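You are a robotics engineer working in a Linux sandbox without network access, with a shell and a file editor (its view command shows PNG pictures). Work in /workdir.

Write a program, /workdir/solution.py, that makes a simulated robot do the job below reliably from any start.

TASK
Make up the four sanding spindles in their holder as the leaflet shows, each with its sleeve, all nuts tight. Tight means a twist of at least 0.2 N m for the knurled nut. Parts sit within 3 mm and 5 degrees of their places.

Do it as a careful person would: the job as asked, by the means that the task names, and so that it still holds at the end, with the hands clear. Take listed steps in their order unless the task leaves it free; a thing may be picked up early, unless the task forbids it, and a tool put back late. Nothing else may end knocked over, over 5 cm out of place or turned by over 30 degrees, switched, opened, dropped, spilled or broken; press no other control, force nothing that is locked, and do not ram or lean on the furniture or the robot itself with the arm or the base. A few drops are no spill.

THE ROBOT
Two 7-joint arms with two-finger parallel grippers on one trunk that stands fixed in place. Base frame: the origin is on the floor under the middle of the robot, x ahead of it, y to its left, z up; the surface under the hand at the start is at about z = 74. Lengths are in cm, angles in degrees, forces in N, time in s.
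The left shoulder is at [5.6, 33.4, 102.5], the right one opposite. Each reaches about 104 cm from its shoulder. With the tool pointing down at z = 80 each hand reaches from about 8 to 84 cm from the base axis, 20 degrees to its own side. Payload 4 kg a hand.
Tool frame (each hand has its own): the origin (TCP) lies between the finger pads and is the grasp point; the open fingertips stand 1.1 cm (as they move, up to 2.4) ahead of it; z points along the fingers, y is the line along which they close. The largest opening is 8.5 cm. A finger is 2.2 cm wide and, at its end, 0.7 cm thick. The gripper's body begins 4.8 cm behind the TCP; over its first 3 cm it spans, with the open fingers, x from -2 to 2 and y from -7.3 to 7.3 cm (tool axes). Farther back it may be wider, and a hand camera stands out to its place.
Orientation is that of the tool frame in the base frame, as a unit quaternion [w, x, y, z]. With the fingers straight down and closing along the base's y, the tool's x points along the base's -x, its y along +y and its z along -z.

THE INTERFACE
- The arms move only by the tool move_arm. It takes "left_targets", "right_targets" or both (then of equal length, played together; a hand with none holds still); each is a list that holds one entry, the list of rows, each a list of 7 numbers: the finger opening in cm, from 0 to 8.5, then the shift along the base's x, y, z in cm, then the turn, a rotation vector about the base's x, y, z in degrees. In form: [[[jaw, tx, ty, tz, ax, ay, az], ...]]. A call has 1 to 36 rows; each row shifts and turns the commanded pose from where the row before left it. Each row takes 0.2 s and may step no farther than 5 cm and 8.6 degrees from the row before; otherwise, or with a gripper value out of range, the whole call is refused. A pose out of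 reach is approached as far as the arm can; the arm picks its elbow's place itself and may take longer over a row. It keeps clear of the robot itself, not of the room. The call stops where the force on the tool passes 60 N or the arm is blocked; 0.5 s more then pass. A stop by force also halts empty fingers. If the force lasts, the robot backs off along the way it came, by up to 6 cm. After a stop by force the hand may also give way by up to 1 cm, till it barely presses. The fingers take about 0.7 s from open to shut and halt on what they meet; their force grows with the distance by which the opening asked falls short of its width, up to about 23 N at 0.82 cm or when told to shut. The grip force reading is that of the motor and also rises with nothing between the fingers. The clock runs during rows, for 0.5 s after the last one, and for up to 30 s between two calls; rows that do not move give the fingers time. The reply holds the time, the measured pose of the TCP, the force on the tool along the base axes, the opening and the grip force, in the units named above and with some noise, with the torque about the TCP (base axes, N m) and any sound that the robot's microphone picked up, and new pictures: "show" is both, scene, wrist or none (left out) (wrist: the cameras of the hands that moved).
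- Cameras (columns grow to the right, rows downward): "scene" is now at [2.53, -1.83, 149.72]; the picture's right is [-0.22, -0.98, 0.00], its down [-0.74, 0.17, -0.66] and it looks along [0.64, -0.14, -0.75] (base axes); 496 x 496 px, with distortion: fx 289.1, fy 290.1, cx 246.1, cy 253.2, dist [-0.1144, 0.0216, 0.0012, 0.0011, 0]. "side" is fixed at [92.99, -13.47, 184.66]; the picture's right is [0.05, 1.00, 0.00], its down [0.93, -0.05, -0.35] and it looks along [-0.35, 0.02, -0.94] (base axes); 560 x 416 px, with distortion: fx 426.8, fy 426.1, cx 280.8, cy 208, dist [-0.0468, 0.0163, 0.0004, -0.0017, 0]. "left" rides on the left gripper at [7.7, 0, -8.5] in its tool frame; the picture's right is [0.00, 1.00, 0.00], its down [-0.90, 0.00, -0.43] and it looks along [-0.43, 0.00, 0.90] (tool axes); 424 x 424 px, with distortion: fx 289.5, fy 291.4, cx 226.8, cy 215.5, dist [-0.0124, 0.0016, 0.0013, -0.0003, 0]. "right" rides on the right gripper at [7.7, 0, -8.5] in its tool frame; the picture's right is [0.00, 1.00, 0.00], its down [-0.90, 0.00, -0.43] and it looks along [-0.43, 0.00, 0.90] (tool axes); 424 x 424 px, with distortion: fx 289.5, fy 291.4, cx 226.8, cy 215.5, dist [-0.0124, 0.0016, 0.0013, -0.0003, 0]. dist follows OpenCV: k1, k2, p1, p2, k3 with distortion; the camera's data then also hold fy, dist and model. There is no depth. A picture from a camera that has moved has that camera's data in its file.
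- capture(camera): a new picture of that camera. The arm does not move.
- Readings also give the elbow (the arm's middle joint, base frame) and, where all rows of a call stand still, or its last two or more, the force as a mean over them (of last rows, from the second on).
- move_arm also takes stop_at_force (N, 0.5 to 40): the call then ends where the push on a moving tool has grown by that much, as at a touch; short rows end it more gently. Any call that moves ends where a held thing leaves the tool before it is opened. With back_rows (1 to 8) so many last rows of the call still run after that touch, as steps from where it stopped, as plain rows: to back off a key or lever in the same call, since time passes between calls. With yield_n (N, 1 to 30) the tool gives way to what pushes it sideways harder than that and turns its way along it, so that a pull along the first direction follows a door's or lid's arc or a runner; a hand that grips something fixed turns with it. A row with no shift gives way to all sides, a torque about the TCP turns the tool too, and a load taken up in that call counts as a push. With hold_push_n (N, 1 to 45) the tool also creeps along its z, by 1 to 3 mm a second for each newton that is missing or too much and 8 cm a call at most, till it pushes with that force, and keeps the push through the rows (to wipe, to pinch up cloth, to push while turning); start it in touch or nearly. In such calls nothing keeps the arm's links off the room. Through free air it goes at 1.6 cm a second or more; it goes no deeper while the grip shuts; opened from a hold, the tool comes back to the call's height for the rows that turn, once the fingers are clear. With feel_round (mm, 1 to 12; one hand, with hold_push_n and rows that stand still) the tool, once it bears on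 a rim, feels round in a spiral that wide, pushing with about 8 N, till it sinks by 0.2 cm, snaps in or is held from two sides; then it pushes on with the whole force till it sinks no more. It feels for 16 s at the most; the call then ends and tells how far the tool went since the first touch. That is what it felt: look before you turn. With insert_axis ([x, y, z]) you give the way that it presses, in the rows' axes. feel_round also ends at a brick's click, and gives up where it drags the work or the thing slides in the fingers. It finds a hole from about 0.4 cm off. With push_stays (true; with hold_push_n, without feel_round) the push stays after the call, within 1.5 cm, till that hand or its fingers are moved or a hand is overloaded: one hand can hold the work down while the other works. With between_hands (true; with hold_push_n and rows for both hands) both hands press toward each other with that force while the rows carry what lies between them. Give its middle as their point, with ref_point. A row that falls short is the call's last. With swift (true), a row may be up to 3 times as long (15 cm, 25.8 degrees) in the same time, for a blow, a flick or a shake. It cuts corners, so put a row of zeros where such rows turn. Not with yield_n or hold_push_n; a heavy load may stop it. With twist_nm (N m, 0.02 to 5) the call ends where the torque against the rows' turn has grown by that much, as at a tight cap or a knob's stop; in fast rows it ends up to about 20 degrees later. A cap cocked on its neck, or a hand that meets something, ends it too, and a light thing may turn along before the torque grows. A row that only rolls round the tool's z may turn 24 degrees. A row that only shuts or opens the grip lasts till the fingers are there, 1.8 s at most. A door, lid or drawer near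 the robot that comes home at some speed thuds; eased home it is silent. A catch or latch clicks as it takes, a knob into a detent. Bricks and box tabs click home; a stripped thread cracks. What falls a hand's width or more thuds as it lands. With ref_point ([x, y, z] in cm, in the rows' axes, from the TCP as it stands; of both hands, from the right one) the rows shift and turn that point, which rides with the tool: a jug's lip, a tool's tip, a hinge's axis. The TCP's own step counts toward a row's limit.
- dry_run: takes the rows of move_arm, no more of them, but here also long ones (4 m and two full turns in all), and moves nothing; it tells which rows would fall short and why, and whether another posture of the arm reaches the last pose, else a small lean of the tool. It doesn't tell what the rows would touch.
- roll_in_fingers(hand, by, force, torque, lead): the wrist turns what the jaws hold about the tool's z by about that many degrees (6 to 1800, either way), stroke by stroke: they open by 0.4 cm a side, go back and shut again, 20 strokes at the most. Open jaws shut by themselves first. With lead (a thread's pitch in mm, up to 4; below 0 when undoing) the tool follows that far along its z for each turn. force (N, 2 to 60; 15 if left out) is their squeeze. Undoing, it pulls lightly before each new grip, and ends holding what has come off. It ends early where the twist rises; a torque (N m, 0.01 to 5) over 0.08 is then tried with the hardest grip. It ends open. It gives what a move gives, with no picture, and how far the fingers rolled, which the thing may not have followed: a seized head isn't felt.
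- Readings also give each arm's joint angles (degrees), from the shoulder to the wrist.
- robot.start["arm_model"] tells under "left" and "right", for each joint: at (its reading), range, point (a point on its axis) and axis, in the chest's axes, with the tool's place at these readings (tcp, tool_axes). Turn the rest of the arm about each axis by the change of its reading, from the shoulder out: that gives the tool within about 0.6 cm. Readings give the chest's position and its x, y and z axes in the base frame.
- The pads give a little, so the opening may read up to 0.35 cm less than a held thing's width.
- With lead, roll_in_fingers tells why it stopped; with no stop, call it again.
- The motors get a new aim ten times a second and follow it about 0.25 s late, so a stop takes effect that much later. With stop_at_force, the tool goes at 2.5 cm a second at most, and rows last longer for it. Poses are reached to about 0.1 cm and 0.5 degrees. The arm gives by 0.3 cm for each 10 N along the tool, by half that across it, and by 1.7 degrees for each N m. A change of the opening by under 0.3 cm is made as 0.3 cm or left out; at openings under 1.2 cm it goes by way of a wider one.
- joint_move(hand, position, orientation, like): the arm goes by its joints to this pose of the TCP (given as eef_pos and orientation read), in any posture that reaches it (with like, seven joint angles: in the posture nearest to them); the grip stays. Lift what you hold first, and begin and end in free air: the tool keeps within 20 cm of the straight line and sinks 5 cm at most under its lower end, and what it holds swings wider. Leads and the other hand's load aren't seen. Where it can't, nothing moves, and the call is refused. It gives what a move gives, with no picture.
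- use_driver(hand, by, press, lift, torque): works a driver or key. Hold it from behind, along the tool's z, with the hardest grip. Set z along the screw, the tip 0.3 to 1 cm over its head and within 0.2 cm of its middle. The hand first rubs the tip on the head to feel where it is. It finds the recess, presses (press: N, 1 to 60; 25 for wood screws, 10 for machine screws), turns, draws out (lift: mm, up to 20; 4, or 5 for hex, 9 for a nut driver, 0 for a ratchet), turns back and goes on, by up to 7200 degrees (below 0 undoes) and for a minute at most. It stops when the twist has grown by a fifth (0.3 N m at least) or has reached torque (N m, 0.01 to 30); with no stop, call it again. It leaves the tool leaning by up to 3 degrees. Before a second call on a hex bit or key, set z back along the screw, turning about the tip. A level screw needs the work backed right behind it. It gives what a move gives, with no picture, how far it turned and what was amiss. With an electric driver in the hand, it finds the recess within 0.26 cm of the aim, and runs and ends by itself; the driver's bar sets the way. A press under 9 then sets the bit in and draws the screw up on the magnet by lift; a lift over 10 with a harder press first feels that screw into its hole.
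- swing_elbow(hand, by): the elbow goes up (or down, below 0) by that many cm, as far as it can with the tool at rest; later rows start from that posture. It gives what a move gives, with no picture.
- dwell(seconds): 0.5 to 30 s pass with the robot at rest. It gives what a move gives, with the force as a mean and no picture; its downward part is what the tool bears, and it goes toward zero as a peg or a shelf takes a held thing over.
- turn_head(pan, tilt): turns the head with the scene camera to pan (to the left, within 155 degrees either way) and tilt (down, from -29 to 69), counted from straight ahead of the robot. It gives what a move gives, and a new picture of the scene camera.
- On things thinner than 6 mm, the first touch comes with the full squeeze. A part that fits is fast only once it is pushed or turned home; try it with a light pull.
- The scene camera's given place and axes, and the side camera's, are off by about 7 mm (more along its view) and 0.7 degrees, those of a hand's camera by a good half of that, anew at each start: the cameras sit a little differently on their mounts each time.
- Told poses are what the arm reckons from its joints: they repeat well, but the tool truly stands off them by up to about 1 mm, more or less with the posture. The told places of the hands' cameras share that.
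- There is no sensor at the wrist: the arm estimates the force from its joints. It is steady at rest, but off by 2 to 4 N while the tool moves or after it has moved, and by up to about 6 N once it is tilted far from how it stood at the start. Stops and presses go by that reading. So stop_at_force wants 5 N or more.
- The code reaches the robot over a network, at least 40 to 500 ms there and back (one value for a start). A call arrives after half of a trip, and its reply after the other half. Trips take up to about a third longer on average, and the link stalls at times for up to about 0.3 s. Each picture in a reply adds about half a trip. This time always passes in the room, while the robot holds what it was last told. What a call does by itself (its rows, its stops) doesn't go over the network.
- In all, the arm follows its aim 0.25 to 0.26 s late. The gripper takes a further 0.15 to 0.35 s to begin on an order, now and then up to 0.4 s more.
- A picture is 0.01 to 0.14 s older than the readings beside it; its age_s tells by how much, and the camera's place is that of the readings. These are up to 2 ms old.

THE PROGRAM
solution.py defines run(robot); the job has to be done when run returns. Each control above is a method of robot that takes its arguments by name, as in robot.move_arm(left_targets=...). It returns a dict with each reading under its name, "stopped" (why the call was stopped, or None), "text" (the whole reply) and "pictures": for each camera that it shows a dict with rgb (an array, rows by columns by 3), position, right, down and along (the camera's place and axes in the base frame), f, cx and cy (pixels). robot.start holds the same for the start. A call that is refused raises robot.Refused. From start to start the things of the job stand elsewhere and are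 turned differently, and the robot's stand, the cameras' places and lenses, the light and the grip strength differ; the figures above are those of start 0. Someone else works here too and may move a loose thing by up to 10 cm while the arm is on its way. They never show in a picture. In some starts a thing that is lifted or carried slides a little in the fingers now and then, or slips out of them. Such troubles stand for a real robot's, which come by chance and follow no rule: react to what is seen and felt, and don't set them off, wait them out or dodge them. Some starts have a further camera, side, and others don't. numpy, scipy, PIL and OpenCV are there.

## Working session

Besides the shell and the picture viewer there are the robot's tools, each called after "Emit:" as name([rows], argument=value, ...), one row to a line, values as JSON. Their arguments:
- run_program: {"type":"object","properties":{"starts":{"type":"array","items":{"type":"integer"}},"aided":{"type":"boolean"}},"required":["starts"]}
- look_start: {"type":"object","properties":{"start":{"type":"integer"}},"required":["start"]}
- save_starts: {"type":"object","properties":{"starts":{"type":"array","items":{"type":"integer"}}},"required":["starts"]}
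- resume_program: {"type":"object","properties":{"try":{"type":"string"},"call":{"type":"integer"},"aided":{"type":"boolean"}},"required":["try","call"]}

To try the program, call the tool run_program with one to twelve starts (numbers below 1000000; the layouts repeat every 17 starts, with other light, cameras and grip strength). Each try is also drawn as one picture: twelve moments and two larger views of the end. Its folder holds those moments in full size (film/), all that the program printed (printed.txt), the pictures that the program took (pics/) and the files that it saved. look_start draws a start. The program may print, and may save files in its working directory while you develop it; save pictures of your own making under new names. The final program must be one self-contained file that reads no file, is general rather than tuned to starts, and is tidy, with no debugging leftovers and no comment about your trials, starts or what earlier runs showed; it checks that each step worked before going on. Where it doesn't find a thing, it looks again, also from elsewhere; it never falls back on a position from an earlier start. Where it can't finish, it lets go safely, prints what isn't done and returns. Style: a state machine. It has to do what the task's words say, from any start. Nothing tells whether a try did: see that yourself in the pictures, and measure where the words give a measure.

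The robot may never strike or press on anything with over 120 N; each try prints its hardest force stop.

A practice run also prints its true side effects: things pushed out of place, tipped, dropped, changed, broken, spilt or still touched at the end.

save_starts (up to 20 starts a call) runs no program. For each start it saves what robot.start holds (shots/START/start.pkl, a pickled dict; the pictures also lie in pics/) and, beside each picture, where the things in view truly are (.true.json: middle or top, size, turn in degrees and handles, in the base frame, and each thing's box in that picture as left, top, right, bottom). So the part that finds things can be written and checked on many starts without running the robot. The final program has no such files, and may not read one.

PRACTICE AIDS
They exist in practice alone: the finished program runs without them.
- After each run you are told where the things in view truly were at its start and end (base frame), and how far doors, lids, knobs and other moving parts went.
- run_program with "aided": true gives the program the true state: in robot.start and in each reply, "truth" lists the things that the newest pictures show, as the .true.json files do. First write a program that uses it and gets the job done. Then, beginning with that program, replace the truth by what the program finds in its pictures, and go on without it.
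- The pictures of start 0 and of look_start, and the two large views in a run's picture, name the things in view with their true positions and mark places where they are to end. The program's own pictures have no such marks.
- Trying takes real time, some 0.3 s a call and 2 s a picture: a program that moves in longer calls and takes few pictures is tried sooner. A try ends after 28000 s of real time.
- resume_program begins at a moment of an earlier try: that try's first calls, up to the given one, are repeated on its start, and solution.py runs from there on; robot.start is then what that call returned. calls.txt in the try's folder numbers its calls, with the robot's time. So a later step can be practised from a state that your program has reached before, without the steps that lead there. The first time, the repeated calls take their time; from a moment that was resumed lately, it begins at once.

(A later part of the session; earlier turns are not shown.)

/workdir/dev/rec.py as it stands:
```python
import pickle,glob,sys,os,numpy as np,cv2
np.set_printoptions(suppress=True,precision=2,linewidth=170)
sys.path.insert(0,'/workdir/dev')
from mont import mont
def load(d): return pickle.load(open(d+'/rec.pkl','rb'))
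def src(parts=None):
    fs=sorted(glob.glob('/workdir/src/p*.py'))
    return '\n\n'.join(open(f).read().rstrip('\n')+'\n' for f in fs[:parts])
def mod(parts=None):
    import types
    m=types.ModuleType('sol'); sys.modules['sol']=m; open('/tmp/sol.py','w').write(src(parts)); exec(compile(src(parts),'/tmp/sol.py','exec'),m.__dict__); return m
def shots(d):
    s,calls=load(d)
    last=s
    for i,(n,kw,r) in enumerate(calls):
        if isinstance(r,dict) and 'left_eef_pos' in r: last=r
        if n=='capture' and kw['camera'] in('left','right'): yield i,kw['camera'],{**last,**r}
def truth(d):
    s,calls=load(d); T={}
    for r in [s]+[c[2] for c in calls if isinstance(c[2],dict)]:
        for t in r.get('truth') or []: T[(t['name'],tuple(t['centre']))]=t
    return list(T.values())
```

Emit:
run_program(starts=[200,201,202,203,204,205,206,207,208,209,210,211], aided=false)

```text
start 200: the program ran to its end; ended at 2058 s after 982 calls; force stops 0; side effects: none; picture: runs/032_start200/film.png
truly, at the start (base frame, cm): thin sanding sleeve middle [62.0, -11.2, 76.5], turned 58.0 degrees; small sanding sleeve middle [30.2, -22.8, 76.5], turned -160.0 degrees; small rubber drum middle [70.6, -36.4, 76.5], turned 91.0 degrees; small washer middle [46.0, 17.4, 76.3], turned -97.0 degrees; medium sanding sleeve middle [57.8, -49.5, 76.5], turned -10.0 degrees; medium rubber drum middle [42.8, -47.0, 76.5], turned 3.0 degrees; medium washer middle [45.3, 11.7, 76.3], turned -97.0 degrees; large sanding sleeve middle [67.3, -28.7, 76.5], turned 138.0 degrees; large rubber drum middle [59.0, -66.1, 76.5], turned 104.0 degrees; large washer middle [46.7, 23.7, 76.3], turned -97.0 degrees; knurled nut middle [63.2, 12.7, 74.7], turned -112.0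 degrees; knurled nut middle [46.9, -20.7, 74.7], turned 43.0 degrees; knurled nut middle [35.0, 16.8, 74.7], turned 89.0 degrees; knurled nut middle [66.5, 34.2, 74.7], turned 158.0 degrees; washer stand middle [45.8, 15.2, 75.4], turned -97.0 degrees
truly, at the end (base frame, cm): thin sanding sleeve middle [52.8, -2.0, 79.7], turned 110.0 degrees; small sanding sleeve middle [52.8, -9.0, 79.7], turned -93.0 degrees; small rubber drum middle [52.8, -9.0, 79.7], turned 167.0 degrees; small washer middle [52.8, -9.0, 82.3], turned -52.0 degrees; medium sanding sleeve middle [52.8, -16.9, 79.7], turned 81.0 degrees; medium rubber drum middle [52.8, -17.0, 79.7], turned 97.0 degrees; medium washer middle [52.8, -16.9, 82.3], turned -64.0 degrees; large sanding sleeve middle [52.9, -25.8, 79.7], turned -150.0 degrees; large rubber drum middle [52.8, -25.8, 79.7], turned -148.0 degrees; large washer middle [52.8, -25.7, 82.3], turned -76.0 degrees; knurled nut middle [52.8, -2.0, 82.9], turned 156.0 degrees; knurled nut middle [52.8, -25.8, 83.2], turned 93.0 degrees; knurled nut middle [52.8, -9.0, 83.2], turned 87.0 degrees; knurled nut middle [52.8, -17.0, 83.2], turned 121.0 degrees; washer stand middle [45.8, 15.2, 75.4], turned -97.0 degrees
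small washer on the small spindle: the right hand stopped: stopped in row 6 (right hand): the held thing left the tool; the commanded pose is now the measured one
nut on the small spindle: the part is not as it was seen
nut on the large spindle: the part does not sit in the fingers as it should
All four spindles are made up; twists felt at the nuts: 0.44, 0.41, 0.36, 0.34 N m.

start 201: the program ran to its end; ended at 1909 s after 871 calls; force stops 0; side effects: none; picture: runs/032_start201/film.png
truly, at the start (base frame, cm): thin sanding sleeve middle [66.4, -9.8, 76.5], turned -59.0 degrees; small sanding sleeve middle [59.9, -42.0, 76.5], turned -17.0 degrees; small rubber drum middle [84.5, -45.4, 76.5], turned -117.0 degrees; small washer middle [65.0, 14.7, 76.3], turned -97.0 degrees; medium sanding sleeve middle [69.3, -28.4, 76.5], turned 151.0 degrees; medium rubber drum middle [48.0, -44.8, 76.5], turned 154.0 degrees; medium washer middle [64.4, 9.0, 76.3], turned -97.0 degrees; large sanding sleeve middle [45.5, -33.7, 76.5], turned 114.0 degrees; large rubber drum middle [34.5, -44.0, 76.5], turned -155.0 degrees; large washer middle [65.8, 21.0, 76.3], turned -97.0 degrees; knurled nut middle [45.1, -20.7, 74.7], turned 121.0 degrees; knurled nut middle [71.1, -18.7, 74.7], turned -114.0 degrees; knurled nut middle [50.1, -5.9, 74.7], turned -96.0 degrees; knurled nut middle [44.9, 19.1, 74.7], turned -107.0 degrees; washer stand middle [64.8, 12.5, 75.4], turned -97.0 degrees
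truly, at the end (base frame, cm): thin sanding sleeve middle [57.8, -7.0, 79.7], turned -6.0 degrees; small sanding sleeve middle [57.8, -14.0, 79.7], turned 67.0 degrees; small rubber drum middle [57.8, -14.0, 79.7], turned -43.0 degrees; small washer middle [57.8, -13.9, 82.3], turned -61.0 degrees; medium sanding sleeve middle [57.8, -22.0, 79.7], turned -169.0 degrees; medium rubber drum middle [57.8, -22.0, 79.7], turned -118.0 degrees; medium washer middle [57.8, -21.9, 82.3], turned -70.0 degrees; large sanding sleeve middle [57.8, -30.8, 79.7], turned -170.0 degrees; large rubber drum middle [57.8, -30.8, 79.7], turned -147.0 degrees; large washer middle [57.8, -30.8, 82.3], turned -84.0 degrees; knurled nut middle [57.8, -7.0, 83.0], turned 178.0 degrees; knurled nut middle [57.8, -14.0, 83.2], turned 121.0 degrees; knurled nut middle [57.8, -22.0, 83.2], turned 156.0 degrees; knurled nut middle [57.8, -30.8, 83.2], turned -120.0 degrees; washer stand middle [64.6, 12.6, 75.4], turned -97.0 degrees
All four spindles are made up; twists felt at the nuts: 0.60, 0.49, 0.51, 0.51 N m.

start 202: the program ran to its end; ended at 1933 s after 906 calls; force stops 0; side effects: none; picture: runs/032_start202/film.png
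truly, at the start (base frame, cm): thin sanding sleeve middle [54.1, 34.3, 76.5], turned -118.0 degrees; small sanding sleeve middle [37.1, -23.8, 76.5], turned -9.0 degrees; small rubber drum middle [44.1, -5.2, 76.5], turned 130.0 degrees; small washer middle [73.2, 28.0, 76.3], turned -120.0 degrees; medium sanding sleeve middle [69.6, -24.2, 76.5], turned -171.0 degrees; medium rubber drum middle [52.4, -28.6, 76.5], turned -30.0 degrees; medium washer middle [70.3, 23.0, 76.3], turned -120.0 degrees; large sanding sleeve middle [73.5, -58.1, 76.5], turned -60.0 degrees; large rubber drum middle [49.4, -43.8, 76.5], turned 89.0 degrees; large washer middle [76.3, 33.5, 76.3], turned -120.0 degrees; knurled nut middle [47.3, 0.5, 74.7], turned 80.0 degrees; knurled nut middle [50.1, 22.3, 74.7], turned 115.0 degrees; knurled nut middle [58.6, 29.8, 74.7], turned -114.0 degrees; knurled nut middle [34.0, -3.7, 74.7], turned 76.0 degrees
truly, at the end (base frame, cm): thin sanding sleeve middle [57.8, 3.0, 79.7], turned -139.0 degrees; small sanding sleeve middle [57.8, -4.0, 79.7], turned 49.0 degrees; small rubber drum middle [57.8, -4.0, 79.7], turned 167.0 degrees; small washer middle [57.8, -3.9, 82.3], turned -141.0 degrees; medium sanding sleeve middle [57.8, -12.0, 79.7], turned -103.0 degrees; medium rubber drum middle [57.8, -12.0, 79.7], turned 20.0 degrees; medium washer middle [57.8, -11.9, 82.3], turned -121.0 degrees; large sanding sleeve middle [57.8, -20.8, 79.7], turned 20.0 degrees; large rubber drum middle [57.8, -20.8, 79.7], turned -177.0 degrees; large washer middle [57.8, -20.7, 82.3], turned -143.0 degrees; knurled nut middle [57.8, -4.0, 83.2], turned 78.0 degrees; knurled nut middle [57.8, -12.0, 83.2], turned 104.0 degrees; knurled nut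 middle [57.8, -20.8, 83.2], turned -132.0 degrees; knurled nut middle [57.8, 3.0, 83.0], turned 105.0 degrees; washer stand middle [72.1, 26.1, 75.4], turned -120.0 degrees
large drum on the large spindle: the part is not as it was seen
All four spindles are made up; twists felt at the nuts: 0.48, 0.47, 0.47, 0.55 N m.

start 203: the program ran to its end; ended at 2120 s after 919 calls; force stops 0; side effects: none; picture: runs/032_start203/film.png
truly, at the start (base frame, cm): thin sanding sleeve middle [60.0, 15.5, 76.5], turned 20.0 degrees; small sanding sleeve middle [70.2, -53.5, 76.5], turned -5.0 degrees; small rubber drum middle [46.1, -66.5, 76.5], turned 170.0 degrees; small washer middle [71.2, 13.6, 76.3], turned -81.0 degrees; medium sanding sleeve middle [79.1, -49.7, 76.5], turned 86.0 degrees; medium rubber drum middle [59.5, -51.4, 76.5], turned -95.0 degrees; medium washer middle [72.1, 7.9, 76.3], turned -81.0 degrees; large sanding sleeve middle [70.2, -42.0, 76.5], turned -18.0 degrees; large rubber drum middle [46.4, -34.1, 76.5], turned 82.0 degrees; large washer middle [70.2, 19.8, 76.3], turned -81.0 degrees; knurled nut middle [51.0, -0.7, 74.7], turned 63.0 degrees; knurled nut middle [56.3, -12.4, 74.7], turned -157.0 degrees; knurled nut middle [51.8, -23.5, 74.7], turned 159.0 degrees; knurled nut middle [73.4, -4.6, 74.7], turned -117.0 degrees; washer stand middle [71.5, 11.4, 75.4], turned -81.0 degrees
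truly, at the end (base frame, cm): thin sanding sleeve middle [62.8, -12.0, 79.7], turned 54.0 degrees; small sanding sleeve middle [62.8, -19.0, 79.7], turned 87.0 degrees; small rubber drum middle [62.8, -19.0, 79.7], turned -81.0 degrees; small washer middle [62.9, -19.0, 82.3], turned -50.0 degrees; medium sanding sleeve middle [62.8, -27.0, 79.7], turned 146.0 degrees; medium rubber drum middle [62.8, -27.0, 79.7], turned -4.0 degrees; medium washer middle [62.8, -27.0, 82.3], turned -35.0 degrees; large sanding sleeve middle [62.8, -35.8, 79.7], turned 95.0 degrees; large rubber drum middle [62.8, -35.8, 79.7], turned 159.0 degrees; large washer middle [62.8, -35.8, 82.3], turned -49.0 degrees; knurled nut middle [62.8, -12.0, 83.0], turned 90.0 degrees; knurled nut middle [62.8, -27.0, 83.2], turned 88.0 degrees; knurled nut middle [62.8, -19.0, 83.2], turned 166.0 degrees; knurled nut middle [62.8, -35.8, 83.2], turned -139.0 degrees
All four spindles are made up; twists felt at the nuts: 0.40, 0.35, 0.30, 0.35 N m.

start 204: the program ran to its end; ended at 2032 s after 893 calls; force stops 0; side effects: none; picture: runs/032_start204/film.png
truly, at the start (base frame, cm): thin sanding sleeve middle [52.8, -11.8, 76.5], turned 155.0 degrees; small sanding sleeve middle [63.2, -38.7, 76.5], turned -38.0 degrees; small rubber drum middle [55.6, -63.7, 76.5], turned -25.0 degrees; small washer middle [64.1, 24.6, 76.3], turned -92.0 degrees; medium sanding sleeve middle [73.1, -28.2, 76.5], turned 171.0 degrees; medium rubber drum middle [68.9, -62.1, 76.5], turned -45.0 degrees; medium washer middle [63.9, 18.8, 76.3], turned -92.0 degrees; large sanding sleeve middle [48.2, -26.0, 76.5], turned -55.0 degrees; large rubber drum middle [73.1,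 -36.5, 76.5], turned -57.0 degrees; large washer middle [64.3, 30.9, 76.3], turned -92.0 degrees; knurled nut middle [72.0, -20.8, 74.7], turned -12.0 degrees; knurled nut middle [78.3, 15.3, 74.7], turned 112.0 degrees; knurled nut middle [52.6, 29.6, 74.7], turned 155.0 degrees; knurled nut middle [44.9, 3.3, 74.7], turned 26.0 degrees; washer stand middle [64.0, 22.4, 75.4], turned -92.0 degrees
truly, at the end (base frame, cm): thin sanding sleeve middle [62.8, -2.0, 79.7], turned -155.0 degrees; small sanding sleeve middle [62.8, -9.0, 79.7], turned 42.0 degrees; small rubber drum middle [62.8, -9.0, 79.7], turned 83.0 degrees; small washer middle [62.8, -8.9, 82.3], turned -52.0 degrees; medium sanding sleeve middle [62.8, -17.0, 79.7], turned -118.0 degrees; medium rubber drum middle [62.8, -17.0, 79.7], turned 55.0 degrees; medium washer middle [62.8, -16.9, 82.3], turned -55.0 degrees; large sanding sleeve middle [62.8, -25.7, 79.7], turned 11.0 degrees; large rubber drum middle [62.8, -25.8, 79.7], turned 10.0 degrees; large washer middle [62.8, -25.7, 82.3], turned -68.0 degrees; knurled nut middle [62.8, -9.0, 83.2], turned 46.0 degrees; knurled nut middle [62.8, -25.8, 83.2], turned 86.0 degrees; knurled nut middle [62.8, -17.0, 83.2], turned 132.0 degrees; knurled nut middle [62.8, -2.0, 83.0], turned 59.0 degrees; washer stand middle [64.0, 22.3, 75.4], turned -92.0 degrees
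medium washer on the medium spindle: the part is not as it was seen
All four spindles are made up; twists felt at the nuts: 0.67, 0.56, 0.64, 0.55 N m.

start 205: the program ran to its end; ended at 2240 s after 964 calls; force stops 0; side effects: none; picture: runs/032_start205/film.png
truly, at the start (base frame, cm): thin sanding sleeve middle [53.6, 11.1, 76.5], turned -68.0 degrees; small sanding sleeve middle [76.4, -41.4, 76.5], turned 86.0 degrees; small rubber drum middle [69.5, -45.4, 76.5], turned -106.0 degrees; small washer middle [70.1, 16.5, 76.3], turned -98.0 degrees; medium sanding sleeve middle [56.9, -25.4, 76.5], turned 158.0 degrees; medium rubber drum middle [78.2, -29.8, 76.5], turned 169.0 degrees; medium washer middle [69.3, 10.7, 76.3], turned -98.0 degrees; large sanding sleeve middle [67.3, -56.5, 76.5], turned 113.0 degrees; large rubber drum middle [84.3, -65.6, 76.5], turned -112.0 degrees; large washer middle [71.0, 22.7, 76.3], turned -98.0 degrees; knurled nut middle [76.1, -6.4, 74.7], turned 69.0 degrees; knurled nut middle [74.6, -23.6, 74.7], turned 52.0 degrees; knurled nut middle [46.9, 5.5, 74.7], turned 125.0 degrees; knurled nut middle [86.1, 9.2, 74.7], turned -105.0 degrees; washer stand middle [69.8, 14.3, 75.4], turned -98.0 degrees
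truly, at the end (base frame, cm): thin sanding sleeve middle [67.8, -7.0, 79.7], turned -20.0 degrees; small sanding sleeve middle [67.8, -14.0, 79.7], turned 162.0 degrees; small rubber drum middle [67.8, -14.0, 79.7], turned -23.0 degrees; small washer middle [67.8, -13.9, 82.3], turned -42.0 degrees; medium sanding sleeve middle [67.8, -22.0, 79.7], turned -137.0 degrees; medium rubber drum middle [67.8, -22.0, 79.7], turned -125.0 degrees; medium washer middle [67.8, -21.9, 82.3], turned -57.0 degrees; large sanding sleeve middle [67.8, -30.8, 79.7], turned -151.0 degrees; large rubber drum middle [67.8, -30.8, 79.7], turned 56.0 degrees; large washer middle [67.8, -30.7, 82.3], turned -67.0 degrees; knurled nut middle [67.8, -22.0, 83.2], turned 115.0 degrees; knurled nut middle [67.8, -7.0, 83.0], turned 128.0 degrees; knurled nut middle [67.8, -14.0, 83.2], turned 151.0 degrees; knurled nut middle [67.8, -30.8, 83.2], turned -108.0 degrees; washer stand middle [69.8, 14.3, 75.4], turned -98.0 degrees
All four spindles are made up; twists felt at the nuts: 0.43, 0.44, 0.38, 0.43 N m.

start 206: the program ran to its end; ended at 2427 s after 947 calls; force stops 0; side effects: none; picture: runs/032_start206/film.png
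truly, at the start (base frame, cm): thin sanding sleeve middle [63.2, 16.5, 76.5], turned 164.0 degrees; small sanding sleeve middle [72.0, -60.8, 76.5], turned 137.0 degrees; small rubber drum middle [61.3, -55.9, 76.5], turned -83.0 degrees; small washer middle [52.4, 21.2, 76.3], turned -98.0 degrees; medium sanding sleeve middle [34.2, -28.5, 76.5], turned 112.0 degrees; medium rubber drum middle [50.4, -61.0, 76.5], turned 3.0 degrees; medium washer middle [51.6, 15.4, 76.3], turned -98.0 degrees; large sanding sleeve middle [44.5, -19.9, 76.5], turned -70.0 degrees; large rubber drum middle [57.3, -40.5, 76.5], turned 19.0 degrees; large washer middle [53.3, 27.4, 76.3], turned -98.0 degrees; knurled nut middle [32.2, -7.1, 74.7], turned -83.0 degrees; knurled nut middle [59.2, -0.2, 74.7], turned 133.0 degrees; knurled nut middle [64.6, -1.2, 74.7], turned 114.0 degrees; knurled nut middle [33.0, 12.8, 74.7], turned 23.0 degrees; washer stand middle [52.1, 19.0, 75.4], turned -98.0 degrees
truly, at the end (base frame, cm): thin sanding sleeve middle [52.8, -7.0, 79.7], turned 177.0 degrees; small sanding sleeve middle [52.8, -14.0, 79.7], turned -130.0 degrees; small rubber drum middle [52.8, -14.0, 79.7], turned 10.0 degrees; small washer middle [52.8, -13.9, 82.3], turned -63.0 degrees; medium sanding sleeve middle [52.8, -22.0, 79.7], turned -176.0 degrees; medium rubber drum middle [52.8, -22.0, 79.7], turned 112.0 degrees; medium washer middle [52.8, -22.0, 82.3], turned -77.0 degrees; large sanding sleeve middle [52.8, -30.8, 79.7], turned 7.0 degrees; large rubber drum middle [52.8, -30.8, 79.7], turned 149.0 degrees; large washer middle [52.8, -30.7, 82.3], turned -95.0 degrees; knurled nut middle [52.8, -7.0, 82.9], turned -177.0 degrees; knurled nut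 middle [52.8, -22.0, 83.2], turned 134.0 degrees; knurled nut middle [52.8, -14.0, 83.2], turned 128.0 degrees; knurled nut middle [52.8, -30.8, 83.2], turned 96.0 degrees; washer stand middle [52.1, 19.0, 75.4], turned -98.0 degrees
All four spindles are made up; twists felt at the nuts: 0.54, 0.56, 0.47, 0.50 N m.

start 207: the program ran to its end; ended at 2104 s after 921 calls; force stops 0; side effects: none; picture: runs/032_start207/film.png
truly, at the start (base frame, cm): thin sanding sleeve middle [28.6, 18.7, 76.5], turned 29.0 degrees; small sanding sleeve middle [67.4, -50.8, 76.5], turned -107.0 degrees; small rubber drum middle [38.5, -53.9, 76.5], turned -61.0 degrees; small washer middle [53.9, 13.8, 76.3], turned -92.0 degrees; medium sanding sleeve middle [30.3, -26.8, 76.5], turned -12.0 degrees; medium rubber drum middle [37.7, -19.7, 76.5], turned 78.0 degrees; medium washer middle [53.6, 8.0, 76.3], turned -92.0 degrees; large sanding sleeve middle [67.3, -27.2, 76.5], turned 92.0 degrees; large rubber drum middle [51.3, -47.9, 76.5], turned -85.0 degrees; large washer middle [54.1, 20.1, 76.3], turned -92.0 degrees; knurled nut middle [61.5, 29.9, 74.7], turned 26.0 degrees; knurled nut middle [69.5, -2.8, 74.7], turned -55.0 degrees; knurled nut middle [63.1, -18.4, 74.7], turned -73.0 degrees; knurled nut middle [65.8, 17.9, 74.7], turned 161.0 degrees; washer stand middle [53.8, 11.6, 75.4], turned -92.0 degrees; leaflet middle [84.9, -26.2, 87.3], turned -93.0 degrees
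truly, at the end (base frame, cm): thin sanding sleeve middle [52.8, -12.0, 79.7], turned 144.0 degrees; small sanding sleeve middle [52.9, -19.0, 79.7], turned -7.0 degrees; small rubber drum middle [52.8, -19.0, 79.7], turned 42.0 degrees; small washer middle [52.8, -18.9, 82.3], turned -54.0 degrees; medium sanding sleeve middle [52.8, -26.9, 79.7], turned 64.0 degrees; medium rubber drum middle [52.8, -27.0, 79.7], turned 130.0 degrees; medium washer middle [52.8, -26.9, 82.3], turned -61.0 degrees; large sanding sleeve middle [52.8, -35.7, 79.7], turned 150.0 degrees; large rubber drum middle [52.8, -35.8, 79.7], turned 10.0 degrees; large washer middle [52.8, -35.7, 82.3], turned -71.0 degrees; knurled nut middle [52.8, -27.0, 83.2], turned 5.0 degrees; knurled nut middle [52.8, -19.0, 83.2], turned -39.0 degrees; knurled nut middle [52.8, -12.0, 83.0], turned -34.0 degrees; knurled nut middle [52.8, -35.8, 83.2], turned 150.0 degrees; washer stand middle [53.7, 11.6, 75.4], turned -92.0 degrees
All four spindles are made up; twists felt at the nuts: 0.49, 0.45, 0.49, 0.48 N m.

start 208: the program ran to its end; ended at 2059 s after 880 calls; force stops 0; side effects: none; picture: runs/032_start208/film.png
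truly, at the start (base frame, cm): thin sanding sleeve middle [48.2, 0.7, 76.5], turned -34.0 degrees; small sanding sleeve middle [70.7, -49.3, 76.5], turned 69.0 degrees; small rubber drum middle [80.5, -59.2, 76.5], turned 99.0 degrees; small washer middle [61.3, 15.7, 76.3], turned -113.0 degrees; medium sanding sleeve middle [69.2, -28.3, 76.5], turned -70.0 degrees; medium rubber drum middle [50.7, -44.1, 76.5], turned 51.0 degrees; medium washer middle [59.0, 10.4, 76.3], turned -113.0 degrees; large sanding sleeve middle [49.1, -30.2, 76.5], turned 150.0 degrees; large rubber drum middle [39.5, -45.8, 76.5], turned -6.0 degrees; large washer middle [63.7, 21.5, 76.3], turned -113.0 degrees; knurled nut middle [51.6, -11.3, 74.7], turned 47.0 degrees; knurled nut middle [46.2, -14.7, 74.7], turned 98.0 degrees; knurled nut middle [71.4, 23.7, 74.7], turned 74.0 degrees; knurled nut middle [70.4, 10.6, 74.7], turned -86.0 degrees; washer stand middle [60.4, 13.7, 75.4], turned -113.0 degrees
truly, at the end (base frame, cm): thin sanding sleeve middle [62.8, -12.0, 79.7], turned -1.0 degrees; small sanding sleeve middle [62.9, -19.0, 79.7], turned 168.0 degrees; small rubber drum middle [62.8, -19.0, 79.7], turned -172.0 degrees; small washer middle [62.9, -18.9, 82.3], turned -47.0 degrees; medium sanding sleeve middle [62.8, -27.0, 79.7], turned 20.0 degrees; medium rubber drum middle [62.8, -27.0, 79.7], turned 135.0 degrees; medium washer middle [62.8, -26.9, 82.3], turned -78.0 degrees; large sanding sleeve middle [62.8, -35.8, 79.7], turned -140.0 degrees; large washer middle [62.8, -35.7, 82.3], turned -79.0 degrees; knurled nut middle [62.8, -12.0, 82.9], turned -24.0 degrees; knurled nut middle [62.8, -19.0, 83.2], turned 111.0 degrees; knurled nut middle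 [62.8, -27.0, 83.2], turned 67.0 degrees; knurled nut middle [62.8, -35.8, 83.2], turned -83.0 degrees; washer stand middle [60.4, 13.7, 75.4], turned -113.0 degrees
large drum on the large spindle: the part is not as it was seen
All four spindles are made up; twists felt at the nuts: 0.54, 0.50, 0.48, 0.51 N m.

start 209: the program ran to its end; ended at 2246 s after 978 calls; force stops 0; side effects: none; picture: runs/032_start209/film.png
truly, at the start (base frame, cm): thin sanding sleeve middle [44.2, -20.5, 76.5], turned 48.0 degrees; small sanding sleeve middle [42.8, -51.6, 76.5], turned 30.0 degrees; small rubber drum middle [40.2, -63.2, 76.5], turned 109.0 degrees; small washer middle [62.7, 15.5, 76.3], turned -81.0 degrees; medium sanding sleeve middle [51.2, -41.2, 76.5], turned -137.0 degrees; medium rubber drum middle [61.2, -56.5, 76.5], turned 145.0 degrees; medium washer middle [63.6, 9.8, 76.3], turned -81.0 degrees; large sanding sleeve middle [73.8, -18.8, 76.5], turned 31.0 degrees; large rubber drum middle [52.3, -21.2, 76.5], turned -59.0 degrees; large washer middle [61.7, 21.8, 76.3], turned -81.0 degrees; knurled nut middle [49.7, -33.4, 74.7], turned -96.0 degrees; knurled nut middle [86.0, 8.1, 74.7], turned -4.0 degrees; knurled nut middle [74.1, -9.5, 74.7], turned 175.0 degrees; knurled nut middle [47.6, 10.9, 74.7], turned -158.0 degrees; washer stand middle [63.1, 13.4, 75.4], turned -81.0 degrees
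truly, at the end (base frame, cm): thin sanding sleeve middle [62.8, -12.0, 79.7], turned 104.0 degrees; small sanding sleeve middle [62.8, -18.9, 79.7], turned 130.0 degrees; small rubber drum middle [62.8, -18.9, 79.7], turned -144.0 degrees; small washer middle [62.8, -18.9, 82.3], turned -56.0 degrees; medium sanding sleeve middle [62.8, -27.0, 79.7], turned -52.0 degrees; medium rubber drum middle [62.8, -27.0, 79.7], turned -120.0 degrees; medium washer middle [62.8, -26.9, 82.3], turned -40.0 degrees; large sanding sleeve middle [62.9, -35.7, 79.7], turned 94.0 degrees; large rubber drum middle [62.8, -35.8, 79.7], turned 2.0 degrees; large washer middle [62.8, -35.7, 82.3], turned -45.0 degrees; knurled nut middle [62.8, -12.0, 83.0], turned -35.0 degrees; knurled nut middle [62.8, -35.8, 83.2], turned 87.0 degrees; knurled nut middle [62.8, -27.0, 83.2], turned 177.0 degrees; knurled nut middle [62.8, -19.0, 83.2], turned -161.0 degrees; washer stand middle [63.0, 13.4, 75.4], turned -81.0 degrees
small washer on the small spindle: the left hand stopped: stopped in row 6 (left hand): the held thing left the tool; the commanded pose is now the measured one
large washer on the large spindle: the left hand stopped: stopped in row 5 (left hand): the held thing left the tool; the commanded pose is now the measured one
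nut on the large spindle: the right hand stopped: stopped in row 9 (right hand): the held thing left the tool; the commanded pose is now the measured one
nut on the large spindle: the part does not sit in the fingers as it should
All four spindles are made up; twists felt at the nuts: 0.64, 0.65, 0.70, 0.61 N m.

start 210: the program ran to its end; ended at 2140 s after 941 calls; force stops 0; side effects: none; picture: runs/032_start210/film.png
truly, at the start (base frame, cm): thin sanding sleeve middle [59.3, -1.0, 76.5], turned 144.0 degrees; small sanding sleeve middle [49.8, -39.2, 76.5], turned -177.0 degrees; small rubber drum middle [71.1, -61.8, 76.5], turned 110.0 degrees; small washer middle [59.9, 16.8, 76.3], turned -63.0 degrees; medium sanding sleeve middle [70.8, -15.7, 76.5], turned -25.0 degrees; medium rubber drum middle [50.1, -25.2, 76.5], turned -42.0 degrees; medium washer middle [62.5, 11.6, 76.3], turned -63.0 degrees; large sanding sleeve middle [59.2, -47.5, 76.5], turned -119.0 degrees; large rubber drum middle [80.8, -34.6, 76.5], turned 105.0 degrees; large washer middle [57.0, 22.4, 76.3], turned -63.0 degrees; knurled nut middle [51.1, -12.7, 74.7], turned -155.0 degrees; knurled nut middle [48.9, -5.2, 74.7], turned -27.0 degrees; knurled nut middle [36.5, -0.2, 74.7], turned -180.0 degrees; knurled nut middle [77.1, 25.8, 74.7], turned -160.0 degrees; washer stand middle [60.9, 14.8, 75.4], turned -63.0 degrees
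truly, at the end (base frame, cm): thin sanding sleeve middle [62.8, -7.0, 79.7], turned 148.0 degrees; small sanding sleeve middle [62.8, -14.1, 79.7], turned -95.0 degrees; small rubber drum middle [62.8, -14.0, 79.7], turned -152.0 degrees; small washer middle [62.8, -13.9, 82.3], turned -80.0 degrees; medium sanding sleeve middle [62.8, -22.0, 79.7], turned 55.0 degrees; medium rubber drum middle [62.8, -22.0, 79.7], turned 7.0 degrees; medium washer middle [62.8, -21.9, 82.3], turned -10.0 degrees; large sanding sleeve middle [62.8, -30.8, 79.7], turned -29.0 degrees; large rubber drum middle [62.8, -30.8, 79.7], turned 170.0 degrees; large washer middle [62.8, -30.8, 82.3], turned -29.0 degrees; knurled nut middle [62.8, -22.0, 83.2], turned -147.0 degrees; knurled nut middle [62.8, -14.0, 83.2], turned -17.0 degrees; knurled nut middle [62.8, -7.0, 83.0], turned -174.0 degrees; knurled nut middle [62.8, -30.8, 83.2], turned -170.0 degrees; washer stand middle [60.8, 14.8, 75.4], turned -63.0 degrees
small drum on the small spindle: the right hand stopped: stopped in row 9 (right hand): the held thing left the tool; the commanded pose is now the measured one
medium drum on the medium spindle: the part is not as it was seen
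small washer on the small spindle: the left hand stopped: stopped in row 5 (left hand): the held thing left the tool; the commanded pose is now the measured one
All four spindles are made up; twists felt at the nuts: 0.48, 0.33, 0.40, 0.38 N m.

start 211: the program ran to its end; ended at 2366 s after 1023 calls; force stops 0; side effects: none; picture: runs/032_start211/film.png
truly, at the start (base frame, cm): thin sanding sleeve middle [53.8, -20.5, 76.5], turned 160.0 degrees; small sanding sleeve middle [42.1, -34.0, 76.5], turned -92.0 degrees; small rubber drum middle [53.4, -47.0, 76.5], turned -136.0 degrees; small washer middle [66.0, 10.1, 76.3], turned -93.0 degrees; medium sanding sleeve middle [51.1, -61.3, 76.5], turned -33.0 degrees; medium rubber drum middle [57.1, -72.2, 76.5], turned 152.0 degrees; medium washer middle [65.8, 4.3, 76.3], turned -93.0 degrees; large sanding sleeve middle [71.6, -20.1, 76.5], turned 163.0 degrees; large rubber drum middle [75.6, -46.7, 76.5], turned 171.0 degrees; large washer middle [66.3, 16.4, 76.3], turned -93.0 degrees; knurled nut middle [76.1, -11.0, 74.7], turned 91.0 degrees; knurled nut middle [50.8, 10.9, 74.7], turned 58.0 degrees; knurled nut middle [72.7, 6.2, 74.7], turned -160.0 degrees; knurled nut middle [76.5, -2.8, 74.7], turned -114.0 degrees; washer stand middle [65.9, 7.9, 75.4], turned -93.0 degrees
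truly, at the end (base frame, cm): thin sanding sleeve middle [62.8, -12.0, 79.7], turned -140.0 degrees; small sanding sleeve middle [62.8, -19.0, 79.7], turned 11.0 degrees; small rubber drum middle [62.8, -19.0, 79.7], turned 6.0 degrees; small washer middle [62.8, -18.9, 82.3], turned -48.0 degrees; medium sanding sleeve middle [62.8, -27.0, 79.7], turned 74.0 degrees; medium rubber drum middle [62.8, -27.0, 79.7], turned -73.0 degrees; medium washer middle [62.7, -27.0, 82.3], turned -47.0 degrees; large sanding sleeve middle [62.8, -35.8, 79.7], turned -134.0 degrees; large rubber drum middle [62.8, -35.8, 79.7], turned -111.0 degrees; large washer middle [62.9, -35.8, 82.3], turned -55.0 degrees; knurled nut middle [62.8, -27.0, 83.2], turned 115.0 degrees; knurled nut middle [62.8, -12.0, 83.0], turned 103.0 degrees; knurled nut middle [62.8, -19.0, 83.2], turned -157.0 degrees; knurled nut middle [62.8, -35.8, 83.2], turned -88.0 degrees; washer stand middle [65.9, 7.9, 75.4], turned -93.0 degrees
small drum on the small spindle: the right hand stopped: stopped in row 7 (right hand): the held thing left the tool; the commanded pose is now the measured one
medium drum on the medium spindle: the right hand stopped: stopped in row 1 (right hand): the held thing left the tool; the commanded pose is now the measured one
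large drum on the large spindle: the part is not as it was seen
small sleeve on the small spindle: the right hand stopped: stopped in row 4 (right hand): the held thing left the tool; the commanded pose is now the measured one
small sleeve on the small spindle: the right hand stopped: stopped in row 7 (right hand): the held thing left the tool; the commanded pose is now the measured one
All four spindles are made up; twists felt at the nuts: 0.53, 0.40, 0.35, 0.38 N m.
```

View /workdir/runs/032_start208/film.png

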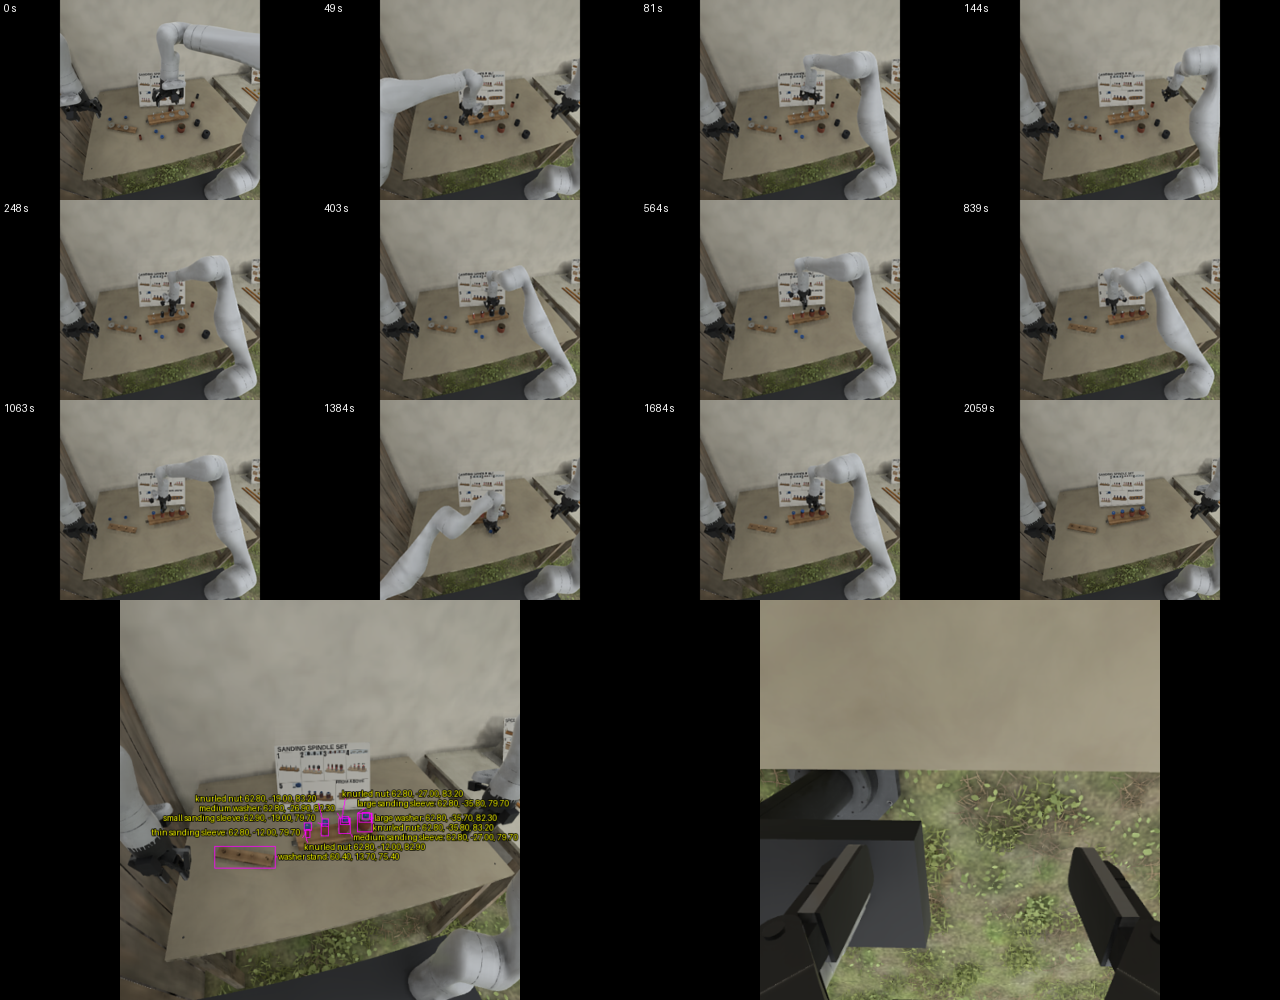

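```bash
cd /workdir; ls runs/032_start208 runs/032_start208/film; ls runs/032_start208/pics | grep png | head -50; cat dev/pk.py; grep -n capture runs/032_start208/calls.txt | head -40
```

```text
runs/032_start208:
calls.txt
film
film.png
pics
printed.txt
solution.py

runs/032_start208/film:
00_0s.png
01_49s.png
02_81s.png
03_144s.png
04_248s.png
05_403s.png
06_564s.png
07_839s.png
08_1063s.png
09_1384s.png
10_1684s.png
11_2059s.png
000_left.png
000_right.png
000_scene.png
000_side.png
009_right.png
012_right.png
014_right.png
019_left.png
023_left.png
026_left.png
031_left.png
037_left.png
046_right.png
048_right.png
053_right.png
058_right.png
069_right.png
073_right.png
078_right.png
083_right.png
086_right.png
089_right.png
098_right.png
102_right.png
110_right.png
113_right.png
120_right.png
124_right.png
137_right.png
139_right.png
142_right.png
150_right.png
155_right.png
167_right.png
169_right.png
171_right.png
176_right.png
178_right.png
183_right.png
188_right.png
200_right.png
202_right.png
204_right.png
210_right.png
214_right.png
225_right.png
227_right.png
229_right.png
237_right.png
241_right.png
import sys
from rec import *
d='/workdir/runs/'+sys.argv[1]; want=set(map(int,sys.argv[2:]))
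ims=[cv2.resize(np.asarray(r['pictures'][c]['rgb']),None,fx=1.2,fy=1.2,interpolation=cv2.INTER_CUBIC) for i,c,r in shots(d) if i+1 in want]
while len(ims)%3: ims.append(ims[0]*0)
cv2.imwrite('m.png',np.vstack([np.hstack(ims[k:k+3]) for k in range(0,len(ims),3)])[...,::-1])
7:7 15.9 s capture
9:9 18.6 s capture
11:11 21.3 s capture
15:15 27.2 s capture
18:18 30.6 s capture
20:20 35.8 s capture
24:24 42.4 s capture
29:29 50.9 s capture
35:35 64.4 s capture
37:37 67.6 s capture
41:41 76.1 s capture
44:44 81.7 s capture
52:52 109.4 s capture
56:56 113.2 s capture
60:60 116.9 s capture
64:64 120.8 s capture
67:67 126.4 s capture
69:69 128.8 s capture
77:77 138.4 s capture
80:80 144.2 s capture
87:87 159.2 s capture
89:89 161.7 s capture
95:95 171.0 s capture
99:99 178.6 s capture
110:110 211.5 s capture
112:112 215.5 s capture
114:114 217.8 s capture
122:122 227.2 s capture
126:126 234.7 s capture
137:137 254.6 s capture
139:139 258.7 s capture
141:141 261.1 s capture
145:145 266.1 s capture
147:147 268.6 s capture
152:152 275.6 s capture
156:156 282.8 s capture
167:167 303.0 s capture
169:169 307.1 s capture
171:171 309.2 s capture
176:176 316.4 s capture
```

```bash
cd /workdir; ls runs/032_start208/pics | grep png | sed -n 50,80p | tr '\n' ' '; python3 - <<'E'
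import cv2,glob,numpy as np
p=sorted(glob.glob('runs/032_start208/pics/*.png'))
names=[x for x in p if 180<=int(x.split('/')[-1].split('_')[0])<=330]
sel=[n for n in names]
ims=[]
for n in sel[:24]:
    im=cv2.resize(cv2.imread(n),(260,260),interpolation=cv2.INTER_AREA); cv2.putText(im,n.split('/')[-1],(3,14),0,0.5,(0,255,255),1); ims.append(im)
while len(ims)%6: ims.append(ims[0]*0)
cv2.imwrite('dev/m208.png',np.vstack([np.hstack(ims[k:k+6]) for k in range(0,len(ims),6)]))
ims=[]
for s in range(200,212):
    p=sorted(glob.glob(f'runs/032_start{s}/pics/*.png'),key=lambda x:int(x.split('/')[-1].split('_')[0]))
    im=cv2.imread(p[-1]); cv2.putText(im,str(s),(3,16),0,0.6,(0,255,255),2); ims.append(im)
cv2.imwrite('dev/mend.png',np.vstack([np.hstack(ims[k:k+4]) for k in range(0,12,4)]))
E
```

```text
241_right.png 251_right.png 253_right.png 255_right.png 261_right.png 265_right.png 280_right.png 282_right.png 284_right.png 288_right.png 293_right.png 300_right.png 305_left.png 307_left.png 314_left.png 319_left.png 331_right.png 333_right.png 341_right.png 346_right.png 356_right.png 358_right.png 360_right.png 368_right.png 372_right.png 386_right.png 391_left.png 393_left.png 402_left.png 407_left.png 419_right.png 
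```

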